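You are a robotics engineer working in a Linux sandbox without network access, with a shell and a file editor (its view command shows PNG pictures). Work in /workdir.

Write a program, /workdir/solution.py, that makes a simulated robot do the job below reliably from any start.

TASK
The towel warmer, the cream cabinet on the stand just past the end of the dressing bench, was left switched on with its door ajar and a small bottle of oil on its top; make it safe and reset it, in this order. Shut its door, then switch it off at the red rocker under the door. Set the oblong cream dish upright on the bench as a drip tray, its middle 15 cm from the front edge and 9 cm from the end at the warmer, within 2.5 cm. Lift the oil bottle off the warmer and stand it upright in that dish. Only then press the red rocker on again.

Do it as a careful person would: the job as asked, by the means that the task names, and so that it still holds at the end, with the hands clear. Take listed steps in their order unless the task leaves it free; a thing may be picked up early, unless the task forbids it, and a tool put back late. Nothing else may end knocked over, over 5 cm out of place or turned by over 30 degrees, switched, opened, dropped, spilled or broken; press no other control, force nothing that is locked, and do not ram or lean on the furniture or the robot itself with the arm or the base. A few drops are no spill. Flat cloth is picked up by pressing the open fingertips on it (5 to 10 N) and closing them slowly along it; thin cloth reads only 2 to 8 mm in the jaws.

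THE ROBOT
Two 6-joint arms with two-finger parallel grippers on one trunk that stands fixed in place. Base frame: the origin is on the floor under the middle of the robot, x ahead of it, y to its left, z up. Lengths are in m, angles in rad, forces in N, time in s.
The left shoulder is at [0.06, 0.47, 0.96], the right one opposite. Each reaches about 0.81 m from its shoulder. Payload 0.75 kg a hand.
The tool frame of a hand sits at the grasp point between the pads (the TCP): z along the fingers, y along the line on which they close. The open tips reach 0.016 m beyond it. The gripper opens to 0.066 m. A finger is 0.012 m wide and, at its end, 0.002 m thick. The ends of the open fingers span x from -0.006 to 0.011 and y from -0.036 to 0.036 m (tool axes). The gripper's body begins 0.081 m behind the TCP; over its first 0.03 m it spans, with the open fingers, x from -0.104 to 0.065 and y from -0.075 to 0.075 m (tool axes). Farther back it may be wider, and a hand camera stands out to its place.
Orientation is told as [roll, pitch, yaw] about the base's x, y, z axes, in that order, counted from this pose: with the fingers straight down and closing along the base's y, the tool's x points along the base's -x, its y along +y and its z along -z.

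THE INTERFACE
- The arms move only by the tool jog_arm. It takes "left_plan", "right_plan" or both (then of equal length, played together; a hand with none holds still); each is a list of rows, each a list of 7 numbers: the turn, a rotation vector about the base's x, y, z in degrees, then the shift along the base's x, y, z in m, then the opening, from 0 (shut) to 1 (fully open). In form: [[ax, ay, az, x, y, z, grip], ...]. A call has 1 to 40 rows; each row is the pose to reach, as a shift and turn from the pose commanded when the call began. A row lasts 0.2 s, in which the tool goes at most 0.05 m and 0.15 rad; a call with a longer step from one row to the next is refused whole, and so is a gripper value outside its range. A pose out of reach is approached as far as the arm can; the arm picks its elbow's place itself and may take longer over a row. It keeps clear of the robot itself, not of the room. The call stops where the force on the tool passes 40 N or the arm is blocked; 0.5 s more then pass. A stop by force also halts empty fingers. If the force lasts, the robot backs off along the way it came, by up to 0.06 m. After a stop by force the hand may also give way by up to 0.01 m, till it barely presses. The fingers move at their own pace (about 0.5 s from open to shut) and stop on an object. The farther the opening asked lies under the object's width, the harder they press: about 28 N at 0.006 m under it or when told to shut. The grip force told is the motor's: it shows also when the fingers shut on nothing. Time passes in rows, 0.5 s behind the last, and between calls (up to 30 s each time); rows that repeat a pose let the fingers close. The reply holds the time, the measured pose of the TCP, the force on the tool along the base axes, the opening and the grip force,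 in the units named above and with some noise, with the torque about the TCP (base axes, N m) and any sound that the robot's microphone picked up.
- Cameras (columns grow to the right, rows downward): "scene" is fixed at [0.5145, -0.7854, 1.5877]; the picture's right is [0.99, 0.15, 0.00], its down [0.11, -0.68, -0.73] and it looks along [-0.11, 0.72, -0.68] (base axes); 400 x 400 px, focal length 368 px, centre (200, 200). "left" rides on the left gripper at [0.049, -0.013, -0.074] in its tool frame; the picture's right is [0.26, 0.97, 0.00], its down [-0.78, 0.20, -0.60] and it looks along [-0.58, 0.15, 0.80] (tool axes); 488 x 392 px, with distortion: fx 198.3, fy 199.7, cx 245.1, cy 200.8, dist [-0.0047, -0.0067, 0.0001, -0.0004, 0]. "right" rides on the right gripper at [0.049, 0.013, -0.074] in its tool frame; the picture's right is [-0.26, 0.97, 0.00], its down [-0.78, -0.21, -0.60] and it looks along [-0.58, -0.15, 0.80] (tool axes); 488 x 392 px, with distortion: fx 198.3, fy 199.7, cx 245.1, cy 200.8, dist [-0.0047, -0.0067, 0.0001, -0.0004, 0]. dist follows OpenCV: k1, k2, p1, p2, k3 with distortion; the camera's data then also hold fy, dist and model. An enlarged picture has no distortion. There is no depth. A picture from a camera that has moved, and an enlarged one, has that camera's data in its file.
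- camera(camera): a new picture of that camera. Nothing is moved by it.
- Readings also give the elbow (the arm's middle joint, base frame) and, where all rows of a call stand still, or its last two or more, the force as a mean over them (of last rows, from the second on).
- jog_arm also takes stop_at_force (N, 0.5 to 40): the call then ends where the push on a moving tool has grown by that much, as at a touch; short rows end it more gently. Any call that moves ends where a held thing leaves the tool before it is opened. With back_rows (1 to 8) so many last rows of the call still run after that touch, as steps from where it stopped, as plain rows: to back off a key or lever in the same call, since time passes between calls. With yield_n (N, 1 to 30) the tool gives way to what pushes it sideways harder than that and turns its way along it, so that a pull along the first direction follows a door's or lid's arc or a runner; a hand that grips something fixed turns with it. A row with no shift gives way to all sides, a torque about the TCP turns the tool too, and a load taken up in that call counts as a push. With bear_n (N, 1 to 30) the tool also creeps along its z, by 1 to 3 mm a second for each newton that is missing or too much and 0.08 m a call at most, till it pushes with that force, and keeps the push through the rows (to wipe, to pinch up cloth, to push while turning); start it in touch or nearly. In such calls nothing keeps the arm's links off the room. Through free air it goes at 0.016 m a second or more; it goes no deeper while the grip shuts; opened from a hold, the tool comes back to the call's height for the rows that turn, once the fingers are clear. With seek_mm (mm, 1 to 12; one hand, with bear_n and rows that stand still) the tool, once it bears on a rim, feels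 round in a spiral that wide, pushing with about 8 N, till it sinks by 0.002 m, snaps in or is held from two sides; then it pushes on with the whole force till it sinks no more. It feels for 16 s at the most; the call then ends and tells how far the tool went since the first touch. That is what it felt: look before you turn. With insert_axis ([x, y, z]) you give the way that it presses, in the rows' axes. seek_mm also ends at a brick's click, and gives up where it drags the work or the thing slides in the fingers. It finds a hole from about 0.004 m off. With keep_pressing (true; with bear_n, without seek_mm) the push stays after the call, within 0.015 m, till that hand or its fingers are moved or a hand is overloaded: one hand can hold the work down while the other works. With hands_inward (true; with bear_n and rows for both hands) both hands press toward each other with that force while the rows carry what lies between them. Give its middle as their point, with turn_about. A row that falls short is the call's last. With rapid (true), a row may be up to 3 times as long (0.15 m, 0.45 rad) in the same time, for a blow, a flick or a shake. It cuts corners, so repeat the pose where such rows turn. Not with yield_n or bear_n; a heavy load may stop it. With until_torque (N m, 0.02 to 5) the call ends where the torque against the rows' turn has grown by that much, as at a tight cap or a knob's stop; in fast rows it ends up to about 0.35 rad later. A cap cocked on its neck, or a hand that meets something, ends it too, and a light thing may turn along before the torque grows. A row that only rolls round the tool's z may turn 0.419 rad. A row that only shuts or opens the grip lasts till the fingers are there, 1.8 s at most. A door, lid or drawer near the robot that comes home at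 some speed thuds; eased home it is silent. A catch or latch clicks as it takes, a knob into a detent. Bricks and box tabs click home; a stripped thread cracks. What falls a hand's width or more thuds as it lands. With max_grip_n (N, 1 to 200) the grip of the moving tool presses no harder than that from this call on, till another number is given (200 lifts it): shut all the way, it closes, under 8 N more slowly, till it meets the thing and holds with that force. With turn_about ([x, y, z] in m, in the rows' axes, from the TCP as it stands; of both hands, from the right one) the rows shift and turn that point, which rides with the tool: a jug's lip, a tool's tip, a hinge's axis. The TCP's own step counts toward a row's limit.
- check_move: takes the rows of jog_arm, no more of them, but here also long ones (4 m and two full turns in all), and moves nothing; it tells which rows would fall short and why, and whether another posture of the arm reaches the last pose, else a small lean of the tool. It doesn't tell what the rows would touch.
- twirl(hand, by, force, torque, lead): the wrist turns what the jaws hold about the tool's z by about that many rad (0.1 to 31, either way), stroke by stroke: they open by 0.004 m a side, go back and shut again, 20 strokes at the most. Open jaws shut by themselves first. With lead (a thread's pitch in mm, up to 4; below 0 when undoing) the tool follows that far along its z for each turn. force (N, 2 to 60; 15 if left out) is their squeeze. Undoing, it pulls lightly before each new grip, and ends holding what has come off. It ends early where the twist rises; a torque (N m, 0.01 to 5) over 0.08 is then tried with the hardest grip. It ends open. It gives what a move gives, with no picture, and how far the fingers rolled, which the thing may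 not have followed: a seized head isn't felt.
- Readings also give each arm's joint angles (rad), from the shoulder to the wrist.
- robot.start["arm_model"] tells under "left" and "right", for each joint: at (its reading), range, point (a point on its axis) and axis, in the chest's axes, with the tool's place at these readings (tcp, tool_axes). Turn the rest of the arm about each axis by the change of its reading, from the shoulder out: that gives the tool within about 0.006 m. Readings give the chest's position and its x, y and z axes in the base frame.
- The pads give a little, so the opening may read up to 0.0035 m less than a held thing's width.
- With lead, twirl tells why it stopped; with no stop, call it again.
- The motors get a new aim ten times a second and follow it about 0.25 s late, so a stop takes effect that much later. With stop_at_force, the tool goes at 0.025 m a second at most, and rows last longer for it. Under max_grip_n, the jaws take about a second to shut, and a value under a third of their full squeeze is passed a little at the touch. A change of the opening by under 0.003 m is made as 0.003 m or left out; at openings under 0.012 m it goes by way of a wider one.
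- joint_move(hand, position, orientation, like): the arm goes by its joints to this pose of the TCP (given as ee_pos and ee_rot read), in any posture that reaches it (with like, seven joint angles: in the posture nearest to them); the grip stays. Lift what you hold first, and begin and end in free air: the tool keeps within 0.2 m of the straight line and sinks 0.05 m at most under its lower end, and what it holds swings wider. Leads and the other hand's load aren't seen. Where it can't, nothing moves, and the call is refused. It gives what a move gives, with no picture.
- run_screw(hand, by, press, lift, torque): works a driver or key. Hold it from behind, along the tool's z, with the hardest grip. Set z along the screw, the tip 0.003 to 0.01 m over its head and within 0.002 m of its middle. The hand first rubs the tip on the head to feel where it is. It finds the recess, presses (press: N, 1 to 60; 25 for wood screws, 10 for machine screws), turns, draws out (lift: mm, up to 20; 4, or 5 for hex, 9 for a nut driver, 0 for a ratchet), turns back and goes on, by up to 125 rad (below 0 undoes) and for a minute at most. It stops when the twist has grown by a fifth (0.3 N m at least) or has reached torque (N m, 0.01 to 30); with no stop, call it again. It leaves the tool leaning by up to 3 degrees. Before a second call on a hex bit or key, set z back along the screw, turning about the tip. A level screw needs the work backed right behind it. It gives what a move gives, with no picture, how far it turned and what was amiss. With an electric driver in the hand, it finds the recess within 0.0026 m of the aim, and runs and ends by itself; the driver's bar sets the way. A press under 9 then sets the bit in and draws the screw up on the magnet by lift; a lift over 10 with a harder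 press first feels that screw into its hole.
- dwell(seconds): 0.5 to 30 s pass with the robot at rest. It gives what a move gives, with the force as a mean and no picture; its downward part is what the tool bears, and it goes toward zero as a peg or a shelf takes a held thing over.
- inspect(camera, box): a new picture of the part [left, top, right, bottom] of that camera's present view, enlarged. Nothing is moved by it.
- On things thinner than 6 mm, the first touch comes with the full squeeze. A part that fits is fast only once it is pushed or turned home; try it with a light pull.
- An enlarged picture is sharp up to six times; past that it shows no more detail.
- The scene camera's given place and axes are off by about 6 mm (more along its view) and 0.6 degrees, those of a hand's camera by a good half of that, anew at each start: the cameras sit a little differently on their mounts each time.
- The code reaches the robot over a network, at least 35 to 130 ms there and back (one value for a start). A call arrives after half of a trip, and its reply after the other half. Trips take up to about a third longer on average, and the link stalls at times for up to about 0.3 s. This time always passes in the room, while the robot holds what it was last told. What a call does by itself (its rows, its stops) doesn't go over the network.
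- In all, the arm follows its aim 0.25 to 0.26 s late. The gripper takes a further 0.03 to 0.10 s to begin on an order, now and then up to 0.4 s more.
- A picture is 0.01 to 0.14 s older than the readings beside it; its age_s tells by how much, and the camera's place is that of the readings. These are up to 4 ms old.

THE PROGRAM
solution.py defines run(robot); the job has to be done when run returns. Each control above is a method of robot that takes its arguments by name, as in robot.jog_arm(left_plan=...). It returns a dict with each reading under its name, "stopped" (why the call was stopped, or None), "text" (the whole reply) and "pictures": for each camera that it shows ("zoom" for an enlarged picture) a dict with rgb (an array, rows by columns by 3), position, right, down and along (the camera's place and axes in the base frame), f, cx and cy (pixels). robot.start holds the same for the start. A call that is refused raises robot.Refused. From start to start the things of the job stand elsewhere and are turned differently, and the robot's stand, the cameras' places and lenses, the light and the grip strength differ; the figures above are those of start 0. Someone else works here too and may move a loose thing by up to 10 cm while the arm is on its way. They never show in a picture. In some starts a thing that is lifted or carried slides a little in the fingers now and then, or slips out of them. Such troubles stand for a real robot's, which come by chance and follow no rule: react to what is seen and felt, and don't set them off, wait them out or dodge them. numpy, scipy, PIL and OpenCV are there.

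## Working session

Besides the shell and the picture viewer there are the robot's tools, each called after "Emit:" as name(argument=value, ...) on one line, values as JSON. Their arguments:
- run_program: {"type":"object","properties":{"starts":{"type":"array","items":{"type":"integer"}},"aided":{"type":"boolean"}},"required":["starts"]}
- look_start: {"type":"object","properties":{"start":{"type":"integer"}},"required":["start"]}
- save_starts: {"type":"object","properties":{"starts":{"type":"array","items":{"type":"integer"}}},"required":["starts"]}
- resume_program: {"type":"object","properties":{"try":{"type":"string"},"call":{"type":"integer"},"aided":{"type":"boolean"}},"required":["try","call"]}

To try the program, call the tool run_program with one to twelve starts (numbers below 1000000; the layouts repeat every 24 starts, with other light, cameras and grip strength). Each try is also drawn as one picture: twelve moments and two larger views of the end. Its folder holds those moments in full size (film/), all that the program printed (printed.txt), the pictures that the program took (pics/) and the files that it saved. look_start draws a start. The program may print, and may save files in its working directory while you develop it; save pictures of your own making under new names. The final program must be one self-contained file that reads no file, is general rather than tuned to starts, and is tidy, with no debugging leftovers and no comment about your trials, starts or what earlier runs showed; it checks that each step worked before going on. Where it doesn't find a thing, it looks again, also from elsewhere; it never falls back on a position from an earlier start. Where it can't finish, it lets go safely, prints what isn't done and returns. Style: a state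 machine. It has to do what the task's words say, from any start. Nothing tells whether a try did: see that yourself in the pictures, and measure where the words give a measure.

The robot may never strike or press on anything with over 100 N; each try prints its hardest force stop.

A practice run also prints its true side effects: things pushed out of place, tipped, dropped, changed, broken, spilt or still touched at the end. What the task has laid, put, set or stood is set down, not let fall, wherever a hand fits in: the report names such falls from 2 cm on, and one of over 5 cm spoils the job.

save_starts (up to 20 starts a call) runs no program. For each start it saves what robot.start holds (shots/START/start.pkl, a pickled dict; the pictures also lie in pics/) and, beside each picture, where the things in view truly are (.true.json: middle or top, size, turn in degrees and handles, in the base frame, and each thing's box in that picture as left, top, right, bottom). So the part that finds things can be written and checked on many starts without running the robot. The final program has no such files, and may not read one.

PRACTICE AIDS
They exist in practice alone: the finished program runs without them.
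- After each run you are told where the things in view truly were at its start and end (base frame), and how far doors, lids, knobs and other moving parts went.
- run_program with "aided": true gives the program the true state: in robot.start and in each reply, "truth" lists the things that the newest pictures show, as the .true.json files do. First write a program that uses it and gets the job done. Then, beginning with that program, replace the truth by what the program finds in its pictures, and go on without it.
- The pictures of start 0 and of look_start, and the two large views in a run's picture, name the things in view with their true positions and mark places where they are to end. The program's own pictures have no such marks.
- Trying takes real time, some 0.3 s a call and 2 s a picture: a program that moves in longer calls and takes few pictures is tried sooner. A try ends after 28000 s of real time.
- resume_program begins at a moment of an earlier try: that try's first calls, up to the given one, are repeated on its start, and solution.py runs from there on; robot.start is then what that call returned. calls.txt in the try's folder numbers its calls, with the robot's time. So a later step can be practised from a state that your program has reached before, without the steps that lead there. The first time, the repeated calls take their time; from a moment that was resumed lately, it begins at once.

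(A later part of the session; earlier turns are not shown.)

```bash
cd /workdir; cat src/a_head.py src/b_vision.py
```

```text
"""Make a towel warmer safe and reset it.

A state machine shuts the door, switches the warmer off, sets the dish at its place on the
bench, stands the oil bottle in the dish and switches the warmer on again. The fixed camera
finds the furniture and checks every step; the hand cameras guide the last centimetres.
"""
import collections
import copy
import itertools

import cv2
import numpy as np
from scipy.spatial.transform import Rotation

EX, EY, UP = np.eye(3)


class Trouble(Exception):
    """A step cannot be done."""


def unit(v):
    v = np.asarray(v, float)
    return v / np.linalg.norm(v, axis=-1, keepdims=True)


def cross(a, b):
    return a[..., [1, 2, 0]] * b[..., [2, 0, 1]] - a[..., [2, 0, 1]] * b[..., [1, 2, 0]]


def turn(rotvec):
    return Rotation.from_rotvec(rotvec).as_matrix()


def rotvec(matrix):
    return Rotation.from_matrix(matrix).as_rotvec()


def spin(angle):
    c, s = np.cos(angle), np.sin(angle)
    return np.array([[c, -s, 0.0], [s, c, 0.0], [0.0, 0.0, 1.0]])


def place(pose, local):
    """Base-frame points of points given in the level frame pose = (x, y, yaw)."""
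    return np.asarray(local, float) @ spin(pose[2]).T + [pose[0], pose[1], 0.0]


def unplace(pose, points):
    return (np.asarray(points, float) - [pose[0], pose[1], 0.0]) @ spin(pose[2])


# ------------------------------------------------------------------ pictures and edge fitting

# How a picture's tones (brightness, greenness, yellowness) change from inside an outline to outside.
ANY, DARK, AMBER = np.array([[0.0, 0.0, 0.0], [1.0, 0.0, 0.0], [0.0, 1.0, 0.0]])
CREAM, RED, GLASS = np.array([[0.0, -0.6, -0.8], [0.45, 0.89, 0.0], [0.15, 1.0, 0.0]])


class View:
    """A picture with its camera's geometry."""

    def __init__(self, picture):
        self.rgb = np.asarray(picture["rgb"])
        self.pos = np.array(picture["position"], float)
        u, _, vt = np.linalg.svd(np.array([picture[k] for k in ("right", "down", "along")], float).T)
        self.axes = u @ vt
        self.focal = np.array([picture["f"], picture.get("fy", picture["f"])], float)
        self.centre = np.array([picture["cx"], picture["cy"]], float) - 0.5
        self.radial = np.array(picture.get("dist", (0.0, 0.0)), float)[:2]
        r, g, b = cv2.split(cv2.GaussianBlur(np.log(self.rgb.astype(np.float32) + 25.0), (0, 0), 0.8))
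        tints = cv2.GaussianBlur(cv2.merge([g - r, (r + g) / 2 - b]), (0, 0), 1.0)
        self.tones = np.dstack([(r + 2 * g + b) / 4, 1.5 * tints])
        self.masked = np.zeros(self.rgb.shape[:2], np.uint8)

    def posed(self, pos, axes):
        other = copy.copy(self)
        other.pos, other.axes = np.asarray(pos, float), axes
        return other

    def nudged(self, change):
        """The view with its camera shifted by change[:3] and turned by change[3:], in its own axes."""
        return self.posed(self.pos + self.axes @ change[:3], self.axes @ turn(change[3:]))

    def _bend(self, xy):
        r2 = np.minimum((xy ** 2).sum(-1, keepdims=True), 4.0)
        return 1 + r2 * (self.radial[0] + r2 * self.radial[1])

    def project(self, points):
        local = (np.asarray(points, float) - self.pos) @ self.axes
        xy = local[..., :2] / np.maximum(local[..., 2:], 1e-3)
        return xy * self._bend(xy) * self.focal + self.centre

    def rays(self, pixels):
        bent = (np.asarray(pixels, float) - self.centre) / self.focal
        xy = bent / self._bend(bent / self._bend(bent))
        return unit(np.concatenate([xy, np.ones_like(xy[..., :1])], -1) @ self.axes.T)

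    def on_plane(self, pixels, point, normal):
        rays = self.rays(pixels)
        return self.pos + rays * (np.dot(point - self.pos, normal) / (rays @ normal))[..., None]

    def scale(self, point):
        """Pixels per metre at a point."""
        return self.focal[0] / max(np.dot(point - self.pos, self.axes[:, 2]), 0.02)

    def sample(self, pixels, image):
        flat = np.ascontiguousarray(pixels.reshape(len(pixels), -1, 2), np.float32)
        out = cv2.remap(image, flat, None, cv2.INTER_LINEAR, borderMode=cv2.BORDER_REPLICATE)
        return out.reshape(pixels.shape[:-1] + image.shape[2:])

    def shows(self, pixels):
        height, width = self.rgb.shape[:2]
        inside = ((pixels >= 3) & (pixels <= [width - 4, height - 4])).all(-1)
        return inside & (self.sample(pixels, self.masked) == 0)

    def hide(self, points):
        """Leaves out what lies behind the hull of these points."""
        hull = cv2.convexHull(np.rint(np.clip(self.project(points), -1e4, 1e4)).astype(np.int32))
        patch = cv2.fillConvexPoly(np.zeros_like(self.masked), hull, 1)
        self.masked = self.masked | cv2.dilate(patch, np.ones((7, 7), np.uint8))

    def normals(self, points, tangents):
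        """Pixels of edge points, and the picture's unit normals to the right of their tangents."""
        pixels = self.project(points)
        along = self.project(points + 1e-3 * tangents) - pixels + 1e-9
        return pixels, unit(np.stack([-along[..., 1], along[..., 0]], -1))


class Wire:
    """Points on a thing's edges as one view sees them, in named parts."""

    def __init__(self, view):
        self.view = view
        self.points, self.tangents, self.tones = np.empty((3, 0, 3))
        self.usable, self.parts = np.empty(0, bool), np.empty(0, str)

    def add(self, part, points, tangents, outward, tone=ANY, usable=True):
        """Adds points, their tangents turned so that in the picture the outside lies to their right."""
        count = len(points)
        tangents = tangents * np.sign((cross(points - self.view.pos, tangents) * outward).sum(1, keepdims=True))
        self.points = np.concatenate([self.points, points])
        self.tangents = np.concatenate([self.tangents, tangents])
        self.tones = np.concatenate([self.tones, np.broadcast_to(tone, (count, 3))])
        self.usable = np.concatenate([self.usable, np.broadcast_to(usable, count)])
        self.parts = np.concatenate([self.parts, np.full(count, part)])
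        return self


def contrast(change, tones):
    """How strongly changes of tone agree with the expected ones."""
    return np.where(tones.any(-1), np.maximum((change * tones).sum(-1), 0.0), np.linalg.norm(change, axis=-1))


def find_edges(view, pixels, normals, tones, reach):
    """Offset along each normal to the best edge within reach, and that edge's contrast."""
    steps = np.arange(-np.ceil(reach) - 1, np.ceil(reach) + 1.1, 0.5)
    sides = np.stack([normals[:, 1], -normals[:, 0]], -1)
    grid = (pixels[:, None, None] + steps[None, :, None, None] * normals[:, None, None]
            + np.array([-2.0, 0.0, 2.0])[None, None, :, None] * sides[:, None, None])
    profile = view.sample(grid, view.tones).mean(2)
    strength, steps = contrast(profile[:, 2:] - profile[:, :-2], tones[:, None]), steps[1:-1]
    inner = strength[:, 1:-1]
    peak = (inner >= strength[:, :-2]) & (inner > strength[:, 2:])
    merit = peak * np.sqrt(inner) * np.exp(-0.5 * (steps[1:-1] / reach) ** 2)
    best, rows = merit.argmax(1) + 1, np.arange(len(pixels))
    before, top, after = (strength[rows, best + k] for k in (-1, 0, 1))
    offset = steps[best] + 0.25 * np.clip((before - after) / (before - 2 * top + after - 1e-9), -1, 1)
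    return offset, top * (merit.max(1) > 0)


class Fit:
    """Moves a wire model onto a picture's edges.

    model(values) gives a Wire; spread is how far the values may lie from prior, reaches are the
    shrinking search distances in pixels, and faint is the least contrast that counts as an edge.
    Places burnt out by glare count as out of view.
    """

    def __init__(self, model, start, spread, reaches, faint, prior=None):
        values, spread = np.array(start, float), np.array(spread, float)
        prior = values.copy() if prior is None else np.array(prior, float)
        for reach in reaches:
            wire = model(values)
            pixels, normals = wire.view.normals(wire.points, wire.tangents)
            offset, strength = find_edges(wire.view, pixels, normals, wire.tones, reach)
            burnt = (strength < faint) & (wire.view.sample(pixels, wire.view.rgb).min(-1) > 245)
            self.seen = wire.usable & wire.view.shows(pixels) & ~burnt
            trust = self.seen * np.clip(strength / faint - 0.5, 0.0, 1.0)
            moved = [model(values + nudge) for nudge in np.diag(spread * 1e-3)]
            slopes = 1e3 * np.array([((w.view.project(w.points) - pixels) * normals).sum(1) for w in moved]).T
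            step, miss = np.zeros(len(values)), offset
            for width in np.maximum(np.array([1.0, 0.5, 0.3, 0.2, 0.2]) * reach, 0.6):
                weighted = slopes.T * (0.25 * trust / (1 + (miss / width) ** 2) ** 2)
                step = np.linalg.solve(weighted @ slopes + np.eye(len(values)),
                                       weighted @ offset + (prior - values) / spread)
                miss = offset - slopes @ step
            values = values + step * spread
        self.values, self.wire = values, wire
        self.hits = (trust > 0.5) & (np.abs(miss) < 1.5)

    def support(self, *parts):
        """The share of the parts' points in view that found an edge; little in view counts against it."""
        chosen = np.isin(self.wire.parts, parts) if parts else np.ones(len(self.hits), bool)
        return self.hits[chosen].sum() / max(self.seen[chosen].sum(), 0.5 * self.wire.usable[chosen].sum(), 1)


def search(model, middle, span, step, angles, full, keep=4):
    """The poses (x, y, angle) on a grid at which model(pose) lies best on edges, none close to another.

    An edge counts fully from the contrast full on.
    """
    wire = model((*middle, angles[0]))
    view = wire.view
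    gap = np.clip(0.7 * step * view.scale(wire.points.mean(0)), 1.5, 8.0)
    tones = cv2.GaussianBlur(view.tones, (0, 0), 0.5 * gap)
    block = step * (np.mgrid[:8, :8].reshape(2, -1).T - 3.5)
    shifts = np.pad(block, ((0, 0), (0, 1)))[:, None]
    counts = 1 + (2 * np.broadcast_to(span, 2) / (8 * step)).astype(int)
    poses, scores = [], []
    for cell, angle in itertools.product(np.ndindex(*counts), angles):
        centre = middle + 8 * step * (cell - (counts - 1) / 2)
        wire = model((*centre, angle))
        if not wire.usable.any():
            continue
        pixels, normals = view.normals(wire.points[wire.usable] + shifts, wire.tangents[wire.usable])
        across, along = (view.sample(pixels + gap * way, tones) - view.sample(pixels - gap * way, tones)
                         for way in (normals, normals[..., ::-1] * [1, -1]))
        expected = wire.tones[wire.usable]
        edge = contrast(across, expected) - contrast(along, expected) - contrast(-along, expected) * expected.any(-1)
        shown = view.shows(pixels)
        scores.append((np.clip(edge / full, -0.5, 1.0) * shown).sum(1) / (shown.sum(1) + 0.3 * shown.shape[1]))
        poses.append(np.pad(centre + block, ((0, 0), (0, 1)), constant_values=angle))
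    poses, scores, best = np.concatenate(poses), np.concatenate(scores), []
    for _ in range(keep):
        best.append(poses[scores.argmax()])
        scores[np.linalg.norm(poses[:, :2] - best[-1][:2], axis=1) < 2.5 * step] = -np.inf
    return best


class Box:
    """A box with rounded edges between two corners, in the level frame pose."""

    def __init__(self, low, high, radius, pose=(0.0, 0.0, 0.0)):
        self.low, self.high, self.radius, self.pose = np.array(low), np.array(high), radius, pose

    def hides(self, eye, points):
        eye = unplace(self.pose, eye)
        way = unplace(self.pose, points) - eye + 1e-12
        ends = np.array([(self.low - eye) / way, (self.high - eye) / way])
        enter, leave = ends.min(0).max(1), ends.max(0).min(1)
        return (enter < leave) & (enter < 1) & (leave > 0)

    def draw(self, wire, part, edges, count, blockers=(), tone=ANY):
        """Adds edges, each named by its two faces as in '-x+z'; with a tone only outlines are usable."""
        eye = unplace(self.pose, wire.view.pos)
        for faces in edges.split():
            first, second = ((1 if faces[k] == "+" else -1) * np.eye(3)["xyz".index(faces[k + 1])] for k in (0, 2))
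            outward, tangent = first + second, cross(first, second)
            share = (outward + 1) / 2 + np.outer(np.linspace(-0.45, 0.45, count), np.abs(tangent))
            corner = self.low + share * (self.high - self.low)
            facing = [np.dot(eye - corner[0], normal) > 0 for normal in (first, second)]
            grazing = unit(cross(tangent, eye - corner[0]))
            bulge = unit(outward) if all(facing) else grazing * np.sign(grazing @ outward)
            points = place(self.pose, corner + self.radius * (bulge - outward))
            usable = np.full(count, any(facing) and not (all(facing) and tone.any()))
            for other in blockers:
                usable &= ~other.hides(wire.view.pos, points)
            wire.add(part, points, spin(self.pose[2]) @ tangent, spin(self.pose[2]) @ outward, tone, usable)
        return wire
```

```bash
cd /workdir; cat src/c_things.py
```

```text
# ------------------------------------------------------------------ the furniture

WARMER_TOP, BENCH_TOP, STAND_TOP = 1.14, 0.85, 0.8
TRUNK = Box((-0.2373, -0.5985, 0.7762), (0.1783, 0.5985, 0.8384), 0.0)
CAMERA_DOUBT = [0.005, 0.005, 0.008, 0.0105, 0.0105, 0.0105]
FAINT = 0.012


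def cabinet(warmer):
    """The warmer's frame has its origin under the door's hinge and its x into the cabinet."""
    return Box((0.03, -0.4094, 0.858), (0.307, 0.0, WARMER_TOP), 0.004, warmer)


def door_leaf(pose):
    return Box((0.002, -0.4146, 0.868), (0.031, 0.003, 1.138), 0.003, pose)


def draw_trunk(wire):
    return TRUNK.draw(wire, "trunk", "+x+z +x-z -x+z +y+z", 45, tone=DARK)


def draw_cabinet(wire, warmer, blockers=()):
    plinth = Box((0.021, -0.416, 0.817), (0.3, 0.0, 0.856), 0.003, warmer)
    cabinet(warmer).draw(wire, "cabinet", "-x+z +x+z +y+z -y+z -x-y +x-y", 20, blockers)
    return plinth.draw(wire, "cabinet", "-y-z", 15, blockers)


def draw_door(wire, pose, warmer):
    return door_leaf(pose).draw(wire, "door", "-x+z +x+z -x-y +x-y +x-z -x-z", 20, [cabinet(warmer)])


def draw_bench(wire, corner):
    """The bench's frame has its origin under the corner of its front edge and its end at the warmer."""
    top = Box((0.0, -0.4, BENCH_TOP - 0.04), (0.3, 0.0, BENCH_TOP), 0.002, corner)
    return top.draw(top.draw(wire, "front", "-x+z", 30), "end", "+y+z", 30)


def door_angle(view, warmer):
    """How far the door stands open, to a degree."""
    yaws = warmer[2] - np.radians(np.arange(0, 110, 1.0))
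    pose, = search(lambda pose: draw_door(Wire(view), pose, warmer), warmer[:2], 0, 0.004, yaws, 0.04, 1)
    return warmer[2] - pose[2]


class Room:
    """The warmer, its door and the bench as the fixed camera shows them, and that camera's error."""

    def __init__(self, view):
        self.nudge = Fit(lambda nudge: draw_trunk(Wire(view.nudged(nudge))), np.zeros(6), CAMERA_DOUBT,
                         (24, 16, 10, 6, 4, 3), FAINT).values
        level = view.nudged(self.nudge)
        warmer = self._warmer_guess(level)
        corner = self._corner_guess(level, warmer)
        door = door_angle(level, warmer)

        def model(values):
            nudge, warmer, door, corner = self._split(values)
            leaf = warmer - [0, 0, door]
            wire = draw_cabinet(draw_trunk(Wire(view.nudged(nudge))), warmer, [door_leaf(leaf)])
            return draw_bench(draw_door(wire, leaf, warmer), corner)

        start = np.array([*self.nudge, *warmer, door, *corner, 0.0])
        self.fit = Fit(model, start, CAMERA_DOUBT + [0.05] * 6 + [0.002], (10, 7, 5, 4, 3, 3), FAINT,
                       start * ([0] * 6 + [1] * 6 + [0]))
        self.nudge, self.warmer, self.door, self.corner = self._split(self.fit.values)
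        self.found = min(self.fit.support(part) for part in ("cabinet", "door", "front", "end")) > 0.45

    @staticmethod
    def _split(values):
        return values[:6], values[6:9], values[9], values[10:] + [0, 0, values[8]]

    @staticmethod
    def _warmer_guess(view):
        def model(pose):
            return draw_cabinet(Wire(view), pose)

        poses = search(model, np.array([0.55, 0.5]), (0.25, 0.3), 0.012, np.radians(np.arange(-24, 25, 6)), 0.04)
        return max((Fit(model, pose, [0.02, 0.02, 0.05], (10, 6, 4), FAINT) for pose in poses), key=Fit.support).values

    @staticmethod
    def _corner_guess(view, warmer):
        """Going outward, the bench ends where its plain top first turns darker; stronger edges may lie beyond."""
        corner, steps = np.array([-0.11, -0.58, BENCH_TOP]), np.arange(-0.045, 0.045, 0.001)
        for outward, along in ((-EX, -0.3 * EY), (EY, 0.2 * EX)):
            grid = corner + np.linspace(0.15, 1, 40)[:, None, None] * along + steps[:, None] * outward
            level = view.sample(view.project(place(warmer, grid)), view.tones)[..., 0]
            drop = np.median(level[:, :-6] - level[:, 6:], 0)
            corner = corner + steps[3 + np.argmax(drop >= min(drop.max(), 0.12))] * outward
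        return place(warmer, corner)[:2]
```

```bash
cd /workdir; cat src/c_loose.py
```

```text
# ------------------------------------------------------------------ the dish, the bottle and the rocker

DISH_HALF, DISH_HEIGHT, DISH_FLOOR, RIB_TOP = np.array([0.0625, 0.045, 0.0]), 0.024, 0.008, 0.0095
CAP_MIDDLE, ROCKER_HALF = 0.074, np.array([0.0066, 0.0104])


class Seen:
    """A thing found in a picture: the middle of its foot, its axes, and how well its edges showed."""

    def __init__(self, fit, pos, axes, *parts):
        self.fit, self.pos, self.axes, self.support = fit, pos, axes, fit.support(*parts)
        self.yaw = np.arctan2(axes[1, 0], axes[0, 0])
        self.tilt = np.arccos(np.clip(axes[2, 2], -1, 1))


def reaches_for(view, point, metres, narrow):
    """Search distances in pixels; a narrow search leaves out the widest, which a shadow can mislead."""
    return np.clip(view.scale(np.asarray(point)) * np.array(metres[-3:] if narrow else metres), 2.5, 24)


def dish_outline():
    """Points round the dish's rim, and their outward normals."""
    angle = np.r_[np.zeros(3), np.linspace(0.2, 1.37, 4), np.full(5, np.pi / 2)]
    share = np.ones((12, 3))
    share[:3, 1], share[7:, 0] = [0.17, 0.5, 0.83], [0.9, 0.7, 0.5, 0.3, 0.1]
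    normals = np.c_[np.cos(angle), np.sin(angle), 0 * angle]
    points = share * (DISH_HALF - [0.0256, 0.0256, 0]) + 0.0256 * normals + (DISH_HEIGHT - 0.0005) * UP
    mirrors = np.array([[[x, y, 1]] for x in (-1, 1) for y in (-1, 1)])
    return (points * mirrors).reshape(-1, 3), (normals * mirrors).reshape(-1, 3)


def dish_ribs():
    """Points round the four ribs on the dish's floor, and their outward normals."""
    outline = [(0.0026 * side, y, side, 0) for side in (-1, 1) for y in (-0.015, -0.005, 0.005, 0.015)]
    outline += [(0.0, 0.0211 * side, 0, side) for side in (-1, 1)]
    ribs = np.array([(0.0209 * (k - 1.5) + x, y, DISH_FLOOR, nx, ny, 0) for k in range(4) for x, y, nx, ny in outline])
    return ribs[:, :3], ribs[:, 3:]


DISH_RIM, DISH_RIBS = dish_outline(), dish_ribs()


def dish_wire(view, pos, axes, rough=False):
    wire = Wire(view)

    def add(part, points, normals, tone, usable=True):
        wire.add(part, points @ axes.T + pos, cross(UP, normals) @ axes.T, normals @ axes.T, tone, usable)

    (rim, outward), (ribs, aside) = DISH_RIM, DISH_RIBS
    add("rim", rim, outward, CREAM if rough else unit(CREAM - DARK))
    if not rough:
        add("rim", rim - 0.0027 * outward, outward, DARK)
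        eye = (view.pos - pos) @ axes
        at_rim = ribs + (eye - ribs) * (DISH_HEIGHT - DISH_FLOOR) / max(eye[2] - DISH_FLOOR, 1e-3)
        add("ribs", ribs, aside, -DARK, (np.abs(at_rim[:, :2]) < DISH_HALF[:2] - 0.005).all(1))
    return wire


def fit_dish(view, pos, axes, spread, narrow=False):
    reaches = reaches_for(view, pos, (0.008, 0.006, 0.004, 0.003, 0.002, 0.002), narrow)
    fit = Fit(lambda v: dish_wire(view, v[:3], turn(v[3:]) @ axes), [*pos, 0, 0, 0], spread, reaches, 0.01)
    return Seen(fit, fit.values[:3], turn(fit.values[3:]) @ axes)


def find_dish(view, middle, span):
    """The dish standing on the bench within span of middle, or None; the camera's height may be a little off."""
    def rough(pose):
        return dish_wire(view, np.array([*pose[:2], level]), spin(pose[2]), True)

    for level in BENCH_TOP + np.array([0.0, -0.008, 0.008]):
        fits = [fit_dish(view, np.array([x, y, level]), spin(yaw), [0.01, 0.01, 0.004, 0.01, 0.01, 0.1])
                for pose in search(rough, middle[:2], span, 0.008, np.radians(np.arange(-90, 90, 15)), 0.03, 6)
                for x, y, yaw in search(rough, pose[:2], 0, 0.002, pose[2] + np.radians([-8, -4, 0, 4, 8]), 0.03, 2)]
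        fits = [seen for seen in fits
                if seen.support > 0.6 and seen.fit.support("ribs") > 0.4 and is_smooth(view, seen)]
        if fits:
            return max(fits, key=lambda seen: seen.support)
    return None


def is_smooth(view, dish):
    """Whether the dish's wall is plain, unlike wicker or towelling."""
    rim, outward = DISH_RIM
    wall = view.project((rim - 0.011 * outward) @ dish.axes.T + dish.pos)
    steps = [view.sample(wall + shift, view.tones) - view.sample(wall - shift, view.tones) for shift in np.eye(2)]
    return np.median(np.hypot(*steps)[:, 0]) < 0.04


def bottle_wire(view, foot, axis):
    """The bottle's outline, and the edges of its label, which does not go all the way round."""
    wire, sight = Wire(view), view.pos - foot
    height = sight @ axis
    far = max(np.linalg.norm(sight - height * axis), 1e-6)
    near = (sight - height * axis) / far
    side = cross(axis, near)
    # Stretches of the profile from one (level, radius, slope) to another.
    for low, high, count, tone in (((0.008, 0.0162, 0.0), (0.04, 0.0162, 0.0), 8, ANY),
                                   ((0.0435, 0.016, -0.1), (0.045, 0.0156, -0.36), 3, GLASS),
                                   ((0.047, 0.0147, -0.53), (0.055, 0.0104, -0.53), 4, GLASS),
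                                   ((0.069, 0.0114, 0.0), (0.08, 0.0114, 0.0), 5, DARK)):
        level, radius, slope = np.linspace(low, high, count).T[..., None]
        cos = (radius + (height - level) * slope) / far
        for hand in (-1, 1):
            out = np.clip(cos, -0.99, 0.99) * near + hand * np.sqrt(np.maximum(1 - cos ** 2, 0.02)) * side
            past_cap = radius * out + (far * near - radius * out) * (0.07 - level) / np.maximum(height - level, 0.03)
            clear = (np.linalg.norm(past_cap, axis=1) > 0.0135) | (tone is not GLASS)
            wire.add("outline", foot + level * axis + radius * out, unit(axis + slope * out), out, tone,
                     clear & (np.abs(cos[:, 0]) < 0.95))
    for part, level, radius, way, facing, span, tone in (
            ("outline", 0.083, 0.0105, 1, np.sign(0.083 - height), 0.8, DARK),
            ("foot", 0.001, 0.015, -1, 1, 0.9, GLASS),
            ("label", 0.006, 0.0162, -1, 1, 1.1, -0.3 * AMBER),
            ("label", 0.0413, 0.0162, 1, 1, 1.1, -0.3 * AMBER - 0.1 * DARK)):
        angle = np.linspace(-span, span, int(12 * span))[:, None]
        out = facing * np.cos(angle) * near + np.sin(angle) * side
        wire.add(part, foot + level * axis + radius * out, cross(axis, out), way * axis, tone)
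    return wire


def fit_bottle(view, foot, axes, spread, narrow=False):
    """Fits the place of the bottle's cap and its lean about that."""
    def pose(values):
        leaning = axes @ turn([values[3], values[4], 0.0])
        return values[:3] - CAP_MIDDLE * leaning[:, 2], leaning

    def model(values):
        foot, leaning = pose(values)
        return bottle_wire(view, foot, leaning[:, 2])

    reaches = reaches_for(view, foot, (0.008, 0.005, 0.003, 0.002, 0.002), narrow)
    fit = Fit(model, [*(foot + CAP_MIDDLE * axes[:, 2]), 0, 0], spread, reaches, 0.02)
    return Seen(fit, *pose(fit.values), "outline")


def cap_of(bottle):
    return bottle.pos + CAP_MIDDLE * bottle.axes[:, 2]


def find_bottle(view, foot, span):
    """The bottle standing, if aslant, at the height of foot within span of it, or None."""
    def upright(pose):
        return bottle_wire(view, np.array([*pose[:2], foot[2]]), UP)

    found = []
    for pose in search(upright, foot[:2], span, 0.004, [0.0], 0.25, 8):
        seen = fit_bottle(view, np.array([*pose[:2], foot[2]]), np.eye(3), [0.015, 0.015, 0.006, 0.05, 0.05])
        if has_dark_cap(view, seen) and all(np.linalg.norm(cap_of(other) - cap_of(seen)) > 0.004 for other in found):
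            found += [fit_bottle(view, cap_of(seen) - CAP_MIDDLE * axes[:, 2], axes, [0.008, 0.008, 0.005, 0.05, 0.05])
                      for axes in turn(np.outer(0.09 * np.arange(-3, 4), EY))]
    found = [seen for seen in found
             if seen.support > 0.8 and has_dark_cap(view, seen) and (np.abs(seen.pos - foot)[:2] < span).all()]
    return max(found, key=lambda seen: seen.fit.hits.sum() - 20 * seen.tilt, default=None)


def has_dark_cap(view, bottle):
    """Whether the cap is dark and the near side of the shoulder under it amber."""
    axis, angle = bottle.axes[:, 2], np.linspace(-1.2, 1.2, 7)[:, None]
    side = unit(cross(axis, view.pos - bottle.pos))
    ring = np.cos(angle) * cross(side, axis) + np.sin(angle) * side
    cap, shoulder = (np.median(view.sample(view.project(bottle.pos + points), view.tones), 0)
                     for points in (np.outer(np.linspace(0.071, 0.079, 5), axis),
                                    np.vstack([0.0455 * axis + 0.0155 * ring, 0.049 * axis + 0.014 * ring])))
    return cap[0] < np.percentile(view.tones[..., 0], 85) - 0.45 and (cap - shoulder) @ [0, 0.6, -0.8] > 0.13


def pattern(view, foot, size):
    """A picture's light and dark patches of about that size in metres, on a bottle standing at foot."""
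    blur, grey = size * view.scale(foot + 0.045 * UP), view.tones[..., 0]
    return np.tanh(10 * (cv2.GaussianBlur(grey, (0, 0), blur) - cv2.GaussianBlur(grey, (0, 0), 2.5 * blur)))


def match_bottle(before, view, foot, axes, pivot):
    """The held bottle near foot and axes, found by its likeness to an earlier sighting; or None.

    Its outline hardly changes as it swings about the pivot between the pads; its label does.
    Ever closer guesses are drawn round the best ones so far.
    """
    earlier, rng = before.fit.wire.view, np.random.default_rng(0)
    level, angle = np.mgrid[0.007:0.0835:0.001, 0:2 * np.pi:0.06].reshape(2, -1, 1)
    out = np.cos(angle) * EX + np.sin(angle) * EY
    skin = np.interp(level, [0.0435, 0.055, 0.06, 0.066, 0.068], [0.0162, 0.0104, 0.009, 0.009, 0.0114]) * out
    skin = skin + level * UP
    pixels = earlier.project(before.pos + skin @ before.axes.T)
    facing = (out * unit((earlier.pos - before.pos) @ before.axes - skin)).sum(1) > 0.1
    shown = np.flatnonzero(facing & earlier.shows(pixels))

    cap, across = foot + CAP_MIDDLE * axes[:, 2], unit(cross(pivot, axes[:, 2]))
    frame = np.array([across, cross(axes[:, 2], across), axes[:, 2]])
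    spread = np.array([0.003, 0.002, 0.009, 0.04, 0.1, 0.06])
    change, cloud, count = np.zeros(6), np.diag(spread ** 2), 1500
    for size in np.repeat([0.0015, 0.001, 0.0006, 0.0004], 2):
        guesses = np.vstack([np.zeros(6), change, rng.multivariate_normal(change, cloud, count)])
        some = rng.permutation(shown)[:700]
        turned = (skin[some] - CAP_MIDDLE * UP) @ np.swapaxes(turn(guesses[:, 3:] @ frame) @ axes, 1, 2)
        spots = view.project(cap + guesses[:, None, :3] @ frame + turned)
        now = view.sample(spots, pattern(view, foot, size)) * view.shows(spots)
        then = earlier.sample(pixels[some], pattern(earlier, before.pos, size))
        likeness = now @ then / np.sqrt((now ** 2).sum(1) * (then @ then) + 1e-9)
        best = np.argsort(0.003 * ((guesses / spread) ** 2).sum(1) - likeness)[:40]
        change, cloud, count = (guesses[best[0]] + guesses[best].mean(0)) / 2, 1.3 * np.cov(guesses[best].T), 500
    if likeness[best[0]] < 0.27:
        return None
    cap, axes = cap + change[:3] @ frame, turn(change[3:] @ frame) @ axes
    return fit_bottle(view, cap - CAP_MIDDLE * axes[:, 2], axes, [0.0025] * 3 + [0.03] * 2, narrow=True)


def find_rocker(view, guess, inward):
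    """Where the red rocker shows on the warmer's front near guess, or None."""
    scale, red = view.scale(guess), view.tones @ np.float32([0.0, -1.0, 0.3])
    _, _, stats, middles = cv2.connectedComponentsWithStats((red - np.median(red) > 0.5).astype(np.uint8))
    found = [(area, view.on_plane(middle, guess, inward))
             for area, middle in zip(stats[1:, cv2.CC_STAT_AREA], middles[1:])
             if 0.4 < area / (4 * ROCKER_HALF.prod() * scale ** 2) < 2.5]
    found = [(area, point) for area, point in found if np.linalg.norm(point - guess) < 0.06]
    return max(found, key=lambda blob: blob[0])[1] if found else None


def fit_rocker(view, face, yaw):
    """The middle of the rocker's face in an enlarged picture, its distance told by its height; or None."""
    def model(middle):
        (side, up), z = ROCKER_HALF, middle[2]
        key = Box((0.0, -side, z - up), (0.0047, side, z + up), 0.0, (*middle[:2], yaw))
        return key.draw(Wire(view), "rocker", "-x-y +x-y -x+y +x+y -x+z +x+z -x-z +x-z", 12, tone=RED)

    fit = Fit(model, face, [0.02] * 3, (40, 28, 18, 10, 6, 4, 3), 0.05)
    return fit.values if fit.support() > 0.45 else None


def lamp_lit(view, lamp):
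    """Whether the lamp beside the rocker glows, by its red halo; None where it is out of sight."""
    around = view.project(lamp) + view.scale(lamp) * 0.0005 * (np.mgrid[:25, :25].reshape(2, -1).T - 12)
    if view.shows(around).mean() < 0.85:
        return None
    tints = view.sample(around, view.tones)[:, 1:]
    return bool(np.linalg.norm(tints - np.median(tints, 0), axis=1).max() > 0.11)
```

```bash
cd /workdir; cat src/d_arm.py src/d_errand.py
```

```text
# ------------------------------------------------------------------ the arms

TOOL_DOWN = np.diag([-1.0, 1.0, -1.0])
TUCKED = np.array([0.24, 0.0, 0.2])
FIRM = 25.0  # newtons as read, of which about half is the joints' friction


def attitude(yaw, tilt, bank=0.0):
    """Tool axes with the fingers pointing along yaw and tilt below level, banked about that heading."""
    return spin(yaw) @ turn(bank * EX) @ turn((np.pi / 2 + tilt) * EY)


def in_sight(distance):
    """The point in tool axes that the hand camera sees best at this distance, clear of the fingers."""
    return np.array([0.049 - 0.17 * distance, 0.0, 0.985 * distance - 0.074])


def finger_wire(view):
    """The outline of the two open fingers, in tool axes."""
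    wire = Wire(view)
    outer, near, far = np.array([[0.0078, 0.0359, 0.0158], [0.0078, 0.0329, 0.0158], [-0.0016, 0.0329, 0.0158]])
    edges = ((outer + [0.0048, 0.0087, -0.022], outer, EY, 12), (near, far, UP, 8),
             (far, far + [-0.0105, 0.0028, -0.03], -EY, 12))
    for mirror, (begin, end, outward, count) in itertools.product(([1, -1, 1], [1, 1, 1]), edges):
        points = begin + np.linspace(1 / 7, 6 / 7, count)[:, None] * (end - begin)
        wire.add("finger", points * mirror, unit(end - begin) * mirror, outward * mirror, DARK)
    return wire


def hide_fingers(view, width):
    """Leaves the fingers, that far apart, out of a picture whose camera is given in tool axes."""
    sections = ((0.016, -0.002, 0.008, 0.003), (-0.025, -0.016, 0.017, 0.02), (-0.04, -0.021, 0.02, 0.04),
                (-0.065, -0.03, 0.02, 0.045))
    for side, pair in itertools.product((-1, 1), zip(sections, sections[1:])):
        view.hide([(x, side * (width / 2 + y), z) for z, *xs, thick in pair for x in xs for y in (0, thick)])
    return view


def straight_lines(view):
    """The rays to both ends of each long straight edge in a picture, and its weight."""
    grey = view.tones[..., 0]
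    grey = np.clip(255 + 400 * (grey - np.percentile(grey, 98)), 0, 255).astype(np.uint8)
    found = cv2.createLineSegmentDetector().detect(grey)[0]
    ends = np.empty((0, 2, 2)) if found is None else found.reshape(-1, 2, 2)
    length = np.linalg.norm(ends[:, 0] - ends[:, 1], axis=1)
    keep = length > 14
    if keep.any():
        keep &= view.shows(ends.mean(1))
    return view.rays(ends[keep]), np.minimum(length[keep], 80) / 40


class Arm:
    """One arm, moved by true poses of its tool.

    The joints' readings are off by fixed amounts, which are found from the room's level and
    upright edges in the hand camera. The commands lead the joints by their friction and sag.
    Joints are counted as waist, lean of the upper arm, bend of the elbow, roll, pitch, twist.
    """

    DOUBT = np.array([0.015, 0.008, 0.008, 0.045, 0.015, 0.04])
    SLACK = np.array([[0.003, 0.009, 0.005, 0.006, 0.001, 0.005], [-0.003, -0.011, -0.013, -0.006, -0.009, -0.005]])
    SAG = np.array([[0, -0.031, 0, 0, 0, 0], [0, -0.082, 0, 0, 0, 0]])

    def __init__(self, robot, side, rest):
        self.robot, self.side, self.rest = robot, side, rest
        model, chest = robot.start["arm_model"][side], np.array(robot.start["chest position"])
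        chain = np.array([model["point"][k] for k in (1, 3, 5)] + [model["tcp"]]) + chest
        self.shoulder, self.links = chain[0], np.linalg.norm(np.diff(chain, axis=0), axis=1)
        mirror = np.sign(model["axis"][0][2])
        crank = np.arctan2(*(chain[1] - chain[0])[[0, 2]]) - model["at"][1]
        self.signs, self.zero = np.array([mirror, 1, 1, mirror, 1, mirror]), np.array([0, crank, -crank, 0, 0, 0])
        self.offsets, self.slack, self.falling = np.zeros(6), self.SLACK.copy(), np.zeros(6, int)
        self.opening, self.aim, self.lines, self.room = 1.0, None, [], np.eye(3)
        self._note(robot.start)
        self.hand = spin(-self.bearing(self.pose[0])) @ self.pose[1]
        view = self._on_tool(robot.start["pictures"][side])
        fit = Fit(lambda change: finger_wire(view.nudged(change)), np.zeros(6), [0.004] * 2 + [0.006] * 4,
                  (30, 20, 12, 8, 4, 3), 0.04)
        self.nudge = fit.values * (fit.support() > 0.6)
        self.mount = hide_fingers(view.nudged(self.nudge), self.width)
        self.lines.append((self.joints, *straight_lines(self.mount)))

    # ---- kinematics

    def forward(self, joints):
        """TCP and tool axes at these joints; several sets of joints may be stacked."""
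        joints = np.asarray(joints, float)[..., None]
        upper = turn(joints[..., 0, :] * UP) @ turn(joints[..., 1, :] * EY)
        fore = upper @ turn(joints[..., 2, :] * EY)
        tool = fore @ turn(joints[..., 3, :] * UP) @ turn(joints[..., 4, :] * EY) @ turn(joints[..., 5, :] * UP)
        return self.shoulder + sum(size * axes[..., 2] for size, axes in zip(self.links, (upper, fore, tool))), tool

    def inverse(self, pos, axes):
        wrist = pos - self.links[2] * axes[:, 2] - self.shoulder
        upper, fore, far = self.links[0], self.links[1], np.linalg.norm(wrist)
        out = np.hypot(*wrist[:2])
        waist = np.arctan2(wrist[1], wrist[0])
        lean = np.arctan2(out, wrist[2]) - np.arccos(min((far ** 2 + upper ** 2 - fore ** 2) / (2 * far * upper), 1.0))
        slope = np.arctan2(out - upper * np.sin(lean), wrist[2] - upper * np.cos(lean))
        hand = (spin(waist) @ turn(slope * EY)).T @ axes
        roll = np.arctan(hand[1, 2] / hand[0, 2]) if np.hypot(hand[0, 2], hand[1, 2]) > 1e-6 else 0.0
        hand = spin(-roll) @ hand
        return np.array([waist, lean, slope - lean, roll, np.arctan2(hand[0, 2], hand[2, 2]),
                         np.arctan2(hand[1, 0], hand[1, 1])])

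    def stretch(self, pos, axes):
        """The share of its length that the arm needs for a pose."""
        return np.linalg.norm(pos - self.links[2] * axes[:, 2] - self.shoulder) / self.links[:2].sum()

    def steepest(self, poses, most, least):
        """The steepest tilt between these degrees that keeps the elbow well bent in all of poses(tilt).

        In a nearly straight arm the joints' friction reads as a force large enough to stop it.
        Gives None where even the flattest tilt is out of reach.
        """
        for tilt in np.radians(np.arange(most, least - 1, -1)):
            stretch = max(self.stretch(*pose) for pose in poses(tilt))
            if stretch < 0.91:
                break
        return tilt if stretch < 0.98 else None

    def bearing(self, pos):
        return np.arctan2(pos[1] - self.shoulder[1], pos[0] - self.shoulder[0])

    def facing(self, pos, tilt, twist=0.0):
        """Tool axes that point straight out from the shoulder at pos, tilt below level."""
        return attitude(self.bearing(pos), tilt) @ spin(twist)

    def bringing(self, point, target, tilt, twist=0.0):
        """The pose facing out that brings a point in tool axes to target."""
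        pos = target
        for _ in range(6):
            pos = target - self.facing(pos, tilt, twist) @ point
        return pos, self.facing(pos, tilt, twist)

    @property
    def pose(self):
        return self.forward(self.joints + self.offsets)

    # ---- seeing

    def _on_tool(self, picture):
        view = View(picture)
        pos, axes = self.forward(self.joints)
        return view.posed((view.pos - pos) @ axes, axes.T @ view.axes)

    def _in_room(self, view):
        pos, axes = self.pose
        return view.posed(pos + axes @ view.pos, axes @ view.axes)

    def look(self, learn=False):
        """A picture from the hand camera at its true pose; with learn, it also refines the joints' offsets."""
        picture = self.robot.camera(camera=self.side)["pictures"][self.side]
        view = hide_fingers(self._on_tool(picture).nudged(self.nudge), self.width)
        if learn:
            self.lines.append((self.joints, *straight_lines(view)))
            self.calibrate()
        return self._in_room(view)

    def zoom(self, point, radius):
        """An enlarged picture of what lies within radius of a point."""
        view = self._in_room(self.mount)
        middle, half = view.project(point), radius * view.scale(point)
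        box = np.clip([middle - half, middle + half], 0, view.rgb.shape[1::-1]).astype(int)
        picture = self.robot.inspect(camera=self.side, box=box.ravel().tolist())["pictures"]["zoom"]
        return self._in_room(hide_fingers(self._on_tool(picture).nudged(self.nudge), self.width))

    def _slants(self, offsets):
        """By what angle each line seen so far misses each of the room's three directions."""
        slants = []
        for joints, rays, _ in self.lines:
            axes = self.room.T @ self.forward(joints + offsets)[1]
            normal, middle = (unit(v) @ np.swapaxes(axes, -1, -2) for v in (cross(rays[:, 0], rays[:, 1]), rays.sum(1)))
            slants.append(normal / np.sqrt(1.02 - middle ** 2))
        return np.concatenate(slants, -2)

    def calibrate(self):
        weights = np.concatenate([weight for _, _, weight in self.lines])
        trials = np.vstack([self.offsets, np.random.default_rng(0).normal(size=(1500, 6)) * 1.3 * self.DOUBT])
        agreement = np.exp(-0.5 * (np.abs(self._slants(trials)).min(-1) / 0.02) ** 2) @ weights
        offsets = trials[(agreement - 0.2 * ((trials / self.DOUBT) ** 2).sum(1)).argmax()]
        for width in (0.03, 0.02, 0.015, 0.01, 0.01):
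            slants = self._slants(offsets + np.vstack([np.zeros(6), 1e-3 * np.diag(self.DOUBT)]))
            slants = slants[:, np.arange(len(weights)), np.abs(slants[0]).argmin(1)]
            slopes = 1e3 * (slants[1:] - slants[0])
            weighted = slopes * weights / (1 + (slants[0] / width) ** 2) ** 2 / 0.02 ** 2
            step = np.linalg.solve(weighted @ slopes.T + np.eye(6), weighted @ slants[0] + offsets / self.DOUBT)
            offsets = offsets - step * self.DOUBT
        self.offsets = offsets

    # ---- moving

    def _note(self, reply):
        self.joints = np.delete(reply[self.side + "_joint angles"], 2) * self.signs + self.zero
        self.width, self.force = reply[self.side + "_width"], np.array(reply[self.side + "_wrist_force"])
        self.stopped, self.clicked = reply["stopped"], "click" in reply["text"]
        self.meant = self.joints.copy()
        if self.stopped:
            self.aim = None

    def _lead(self, joints):
        """The command that brings the joints' readings from where they were last meant to these."""
        moves = np.abs(joints - self.meant) > 0.0008
        self.falling = np.where(moves, joints < self.meant, self.falling)
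        self.meant = np.where(moves, joints, self.meant)
        out = self.links[0] * np.sin(joints[1]) + self.links[1] * np.sin(joints[1] + joints[2])
        return self.meant + (self.slack + out * self.SAG)[self.falling, np.arange(6)]

    def _finish(self, reply, learn):
        meant = self.meant
        self._note(reply)
        if learn and not self.stopped:
            self.slack[self.falling, np.arange(6)] += np.clip(meant - self.joints, -0.015, 0.015)
            self.slack = np.clip(self.slack, self.SLACK - 0.025, self.SLACK + 0.025)

    def _swing(self, joints):
        self.aim = self._lead(joints)
        pos, axes = self.forward(self.aim)
        like = np.insert((self.aim - self.zero) * self.signs, 2, 0.0)
        angles = Rotation.from_matrix(axes @ TOOL_DOWN).as_euler("xyz")
        return self.robot.joint_move(hand=self.side, position=pos.tolist(), orientation=angles.tolist(),
                                     like=like.tolist())

    def _check(self):
        if self.stopped:
            raise Trouble(f"the {self.side} arm was {self.stopped}")

    def _rejoin(self):
        """After a stop the commanded pose is unknown; this sets it to where the arm stands."""
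        if self.aim is None:
            self._finish(self._swing(self.joints), False)
            self._check()

    def _line(self, pos, axes, pace):
        """Joint commands along a straight line; the hand's attitude changes evenly as seen from the waist."""
        self._rejoin()
        start, first = self.pose[0], self.hand
        self.hand = spin(-self.bearing(pos)) @ axes
        swing = rotvec(self.hand @ first.T)
        count = 1 + int(max(np.linalg.norm(pos - start) / pace, np.linalg.norm(swing) / 0.08))
        for share in np.arange(1, count + 1) / count:
            point = start + share * (pos - start)
            yield point, self.inverse(point, spin(self.bearing(point)) @ turn(share * swing) @ first) - self.offsets

    def _play(self, aims, learn):
        """Plays joint commands as rows of jog_arm, split where a step would be too long."""
        pos, axes = self.forward(self.aim)
        rows = []
        for aim in aims:
            (here, there), (was, will) = self.forward([self.aim, aim])
            count = 1 + int(max(np.linalg.norm(there - here) / 0.04, np.linalg.norm(rotvec(will @ was.T)) / 0.12))
            for point, frame in zip(*self.forward(np.linspace(self.aim, aim, count + 1)[1:])):
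                rows.append([*np.degrees(rotvec(frame @ axes.T)).tolist(), *(point - pos).tolist(), self.opening])
            self.aim = aim
        self._finish(self.robot.jog_arm(**{self.side + "_plan": rows}), learn)

    def glide(self, pos, axes, pace=0.015, learn=True):
        """Goes in a straight line by pace metres a row."""
        path = [joints for _, joints in self._line(pos, axes, pace)]
        for first in range(0, len(path), 30):
            self._play([self._lead(joints) for joints in path[first:first + 30]], learn)
            self._check()

    def settle(self, pos, axes, pace=0.015, within=0.003):
        """Glides to a pose and makes up for what is left."""
        self.glide(pos, axes, pace)
        if np.linalg.norm(self.pose[0] - pos) > within:
            self.glide(pos, axes, pace)

    def feel(self, pos, axes, pace, give, within=np.inf):
        """Creeps toward a pose till a click, a firm push or till it hangs back by give; tells whether one came.

        Sticking joints hang back too, so it takes more while the pose is farther off than within.
        """
        way = unit(pos - self.pose[0])
        for point, aim in [(point, self._lead(joints)) for point, joints in self._line(pos, axes, pace)]:
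            self._play([aim], False)
            behind, left = (point - self.pose[0]) @ way, (pos - self.pose[0]) @ way
            if self.clicked or self.stopped or behind > give + max(left - within, 0.0) or -self.force @ way > FIRM:
                return True
        return False

    def back_off(self, distance):
        """Draws the hand back along its fingers."""
        pos, axes = self.pose
        self.glide(pos - distance * axes[:, 2], spin(self.bearing(pos)) @ self.hand, 0.01, learn=False)

    def tuck(self, bearing):
        """Draws the hand in and up without turning the waist, then turns to a bearing."""
        def tucked(angle):
            return self.shoulder + spin(angle) @ TUCKED, attitude(angle, np.pi / 2)

        if self.joints[4] < 0 and abs(self.joints[3]) > 0.2:
            # A wrist that is bent upward can pass through straight only with the hand in the arm's plane.
            pos, axes = self.pose
            pos = pos - 0.05 * axes[:, 2]
            self.glide(pos, self.facing(pos, np.arcsin(-axes[2, 2])))
        pos, axes = tucked(self.bearing(self.pose[0]))
        if np.linalg.norm(self.pose[0] - pos) > 0.02:
            self.glide(pos, axes, 0.03)
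        if abs(self.bearing(pos) - bearing) > 0.03:
            self.hand = attitude(0.0, np.pi / 2)
            self._finish(self._swing(self.inverse(*tucked(bearing)) - self.offsets), True)
            self._check()

    def park(self):
        self.tuck(self.rest)

    def reach_out(self, pos, axes):
        """Goes to a pose from anywhere, by way of the tucked posture."""
        self.tuck(self.bearing(pos))
        self.glide(pos, axes, 0.025)

    def grip(self, opening, rows=1):
        """Opens or shuts the fingers evenly over some rows, with the tool at rest."""
        self._rejoin()
        plan = [[0.0] * 6 + [float(share)] for share in np.linspace(self.opening, opening, rows + 1)[1:]]
        self.opening = opening
        self._note(self.robot.jog_arm(**{self.side + "_plan": plan + plan[-1:] * 2}))


# ------------------------------------------------------------------ moving things

class Errand:
    """One arm taking a loose thing to another place.

    A subclass tells how its thing is found (find, fit, in_hand), looked at (viewpoint) and held
    (grasp, carrying). Places are those of the middle of the thing's foot.
    """

    GAPS = (0.05, 0.024, 0.0)
    LIFT = 0.02
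    name = opening = widths = sure = None

    def __init__(self, arm):
        self.arm, self.trail = arm, []
        self.taken = self.first_hold = self.hold = None

    def sight(self, guess, span=0.13):
        """Looks for the thing near guess, from several sides if need be; None if it is not there."""
        for farther, aside in ((0.0, 0.0), (0.05, 0.0), (0.05, 0.06), (0.05, -0.06)):
            self.arm.glide(*self.viewpoint(guess, farther, aside), pace=0.02)
            seen = self.find(self.arm.look(learn=True), guess, span)
            if seen:
                return seen
        return None

    def go_and_see(self, guess, span=0.13):
        self.arm.grip(1.0)
        self.arm.reach_out(*self.viewpoint(guess, 0.0, 0.0))
        return self.sight(guess, span)

    def follow(self, view, seen):
        """The standing thing in a new picture, if it is still about where it was seen."""
        fits = [self.fit(view, seen.pos, seen.axes, 0.01, narrow) for narrow in (False, True)]
        again = max(fits, key=lambda fit: fit.support)
        if again.support < self.sure:
            again = self.find(view, seen.pos, 0.025)
        return again if again and np.linalg.norm(again.pos - seen.pos) < 0.02 else None

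    def approach(self, seen):
        """Brings the open fingers round the thing, looking anew at each stage; None if it has gone."""
        for gap in self.GAPS:
            for _ in range(4):
                pos, axes = self.grasp(seen)
                if self.arm.stretch(pos, axes) > 0.99:
                    raise Trouble(f"the {self.name} is out of reach")
                self.arm.glide(pos - gap * axes[:, 2], axes, 0.006 + 0.2 * gap)
                seen = self.follow(self.arm.look(), seen)
                if seen is None:
                    return None
                pos, axes = self.grasp(seen)
                miss = np.linalg.norm(pos - gap * axes[:, 2] - self.arm.pose[0])
                if miss < 0.004 + 0.1 * gap:
                    break
            else:
                return None
        return seen

    def pick(self, seen):
        """Takes the thing and lifts it a little."""
        for _ in range(4):
            self.arm.grip(self.opening)
            there = self.approach(seen)
            if there:
                break
            self.arm.back_off(0.04)
            self.arm.grip(1.0)
            seen = self.sight(seen.pos)
            if seen is None:
                raise Trouble(f"the {self.name} is not where it was")
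        else:
            raise Trouble(f"the hand did not get round the {self.name}")
        pos, axes = self.arm.pose
        self.arm.grip(0.0, 7)
        if not self.gripped():
            self.let_go()
            raise Trouble(f"the fingers missed the {self.name}")
        self.taken, self.trail = there, []
        self.first_hold = self.hold = axes.T @ (there.pos - pos), axes.T @ there.axes
        self.carry(there.pos + self.LIFT * UP, 0.005)

    def gripped(self):
        return self.widths[0] < self.arm.width < self.widths[1]

    def check_grip(self):
        if not self.gripped():
            self.hold = None
            raise Trouble(f"the {self.name} has left the fingers")

    def held(self):
        pos, axes = self.arm.pose
        return pos + axes @ self.hold[0], axes @ self.hold[1]

    def measure_hold(self):
        """Finds how the thing sits in the fingers now; it may have swung in them or slid down."""
        (tcp, tool), seen = self.arm.pose, self.in_hand(*self.held())
        if seen:
            self.hold = tool.T @ (seen.pos - tcp), tool.T @ seen.axes

    def carry(self, foot, pace=0.015):
        """Brings the thing to a place, and raises it again if it has slid down on the way."""
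        for _ in range(2):
            self.arm.settle(*self.carrying(foot), pace)
            self.check_grip()
            self.measure_hold()
            if self.held()[0][2] > foot[2] - 0.007:
                break
        self.trail.append(foot)

    def touch_down(self, foot):
        """Lowers the thing by feel from just above its place."""
        self.arm.glide(*self.carrying(foot + 0.016 * UP), 0.005)
        self.measure_hold()
        self.arm.glide(*self.carrying(foot + 0.01 * UP), 0.003)
        if not self.arm.feel(*self.carrying(foot - 0.025 * UP), 0.002, give=0.0045, within=0.029):
            raise Trouble(f"nothing bears the {self.name}")

    def let_go(self):
        self.arm.grip(self.opening, 8)
        self.hold = None
        self.arm.back_off(0.07)

    def lower(self, foot):
        self.touch_down(foot)
        self.let_go()

    def put_back(self):
        """Returns a held thing along the way it came."""
        self.check_grip()
        for foot in reversed(self.trail):
            self.arm.glide(*self.carrying(foot))
        self.lower(self.taken.pos)


class DishErrand(Errand):
    """The dish is pinched by its long wall on the right, the hand banked to that wall's flare."""

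    name, opening, widths, sure = "dish", 0.45, (0.0015, 0.01), 0.42
    find = staticmethod(find_dish)

    def __init__(self, arm, goal, yaw):
        super().__init__(arm)
        self.goal, self.yaw = goal, yaw

    @staticmethod
    def fit(view, pos, axes, lean, narrow=False):
        return fit_dish(view, pos, axes, [0.008, 0.008, 0.004, lean, lean, 0.1], narrow)

    def in_hand(self, pos, axes):
        view, (tcp, tool) = self.arm.look(), self.arm.pose
        swings = turn(np.outer([0.0, 0.09, -0.09, 0.18, -0.18, 0.3, -0.3], tool[:, 1]))
        fits = [self.fit(view, tcp + swing @ (pos - tcp) - slide * UP, swing @ axes, 0.1)
                for slide, swing in itertools.product((0.0, 0.01, 0.02), swings)]
        best = max(fits, key=lambda seen: seen.fit.hits.sum())
        return best if best.support > 0.45 else None

    def viewpoint(self, foot, farther, aside):
        return self.arm.bringing(in_sight(0.22 + farther) + aside * EY, foot, np.radians(58))

    @staticmethod
    def pinch(foot, yaw, tilt):
        wall = foot + spin(yaw) @ [0.0, 0.0035 - DISH_HALF[1], DISH_HEIGHT - 0.008]
        axes = attitude(yaw, tilt, np.radians(17))
        return wall - axes @ [0.003, 0.0, 0.009], axes

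    def grasp(self, seen):
        yaw = self.yaw + (seen.yaw - self.yaw + np.pi / 2) % np.pi - np.pi / 2
        ends = ((seen.pos + self.LIFT * UP, yaw), (self.goal + self.LIFT * UP, self.yaw))
        tilt = self.arm.steepest(lambda tilt: [self.pinch(*end, tilt) for end in ends], 68, 34)
        if tilt is None:
            raise Trouble("the dish is out of reach")
        return self.pinch(seen.pos, yaw, tilt)

    def carrying(self, foot):
        half_turns = round((np.arctan2(*self.held()[1][1::-1, 0]) - self.yaw) / np.pi)
        axes = spin(self.yaw + np.pi * half_turns) @ self.hold[1].T
        return foot - axes @ self.hold[0], axes


class BottleErrand(Errand):
    """The bottle is held low on its cap, which leaves it room to slide; the fingers tilt that far below level."""

    name, opening, widths, sure = "bottle", 1.0, (0.012, 0.03), 0.72
    PADS = np.array([0.002, 0.0, 0.002])
    find = staticmethod(find_bottle)

    def __init__(self, arm, tilt):
        super().__init__(arm)
        self.tilt = tilt

    @staticmethod
    def fit(view, pos, axes, lean, narrow=False):
        return fit_bottle(view, pos, axes, [0.005, 0.005, 0.005, lean, lean], narrow)

    def in_hand(self, foot, axes):
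        view, (tcp, tool) = self.arm.zoom(foot + 0.045 * axes[:, 2], 0.055), self.arm.pose
        return match_bottle(self.taken, view, tcp + tool @ self.first_hold[0], tool @ self.first_hold[1], tool[:, 1])

    def look_past(self):
        """A picture with the held bottle left out."""
        view, (foot, axes) = self.arm.look(), self.held()
        view.hide(bottle_wire(view, foot, axes[:, 2]).points)
        return view

    def viewpoint(self, foot, farther, aside):
        return self.arm.bringing(in_sight(0.19 + farther) + aside * EY, foot + 0.045 * UP, self.tilt)

    def grasp(self, seen):
        return self.arm.bringing(self.PADS, cap_of(seen) - 0.009 * seen.axes[:, 2], self.tilt)

    def carrying(self, foot):
        x, y, z = self.hold[1][:, 2]
        tilt = np.clip(np.arcsin(-z), max(self.tilt - 0.25, 0.05), self.tilt + 0.25)
        return self.arm.bringing(self.hold[0], foot, tilt, np.arctan2(y, -x))
```

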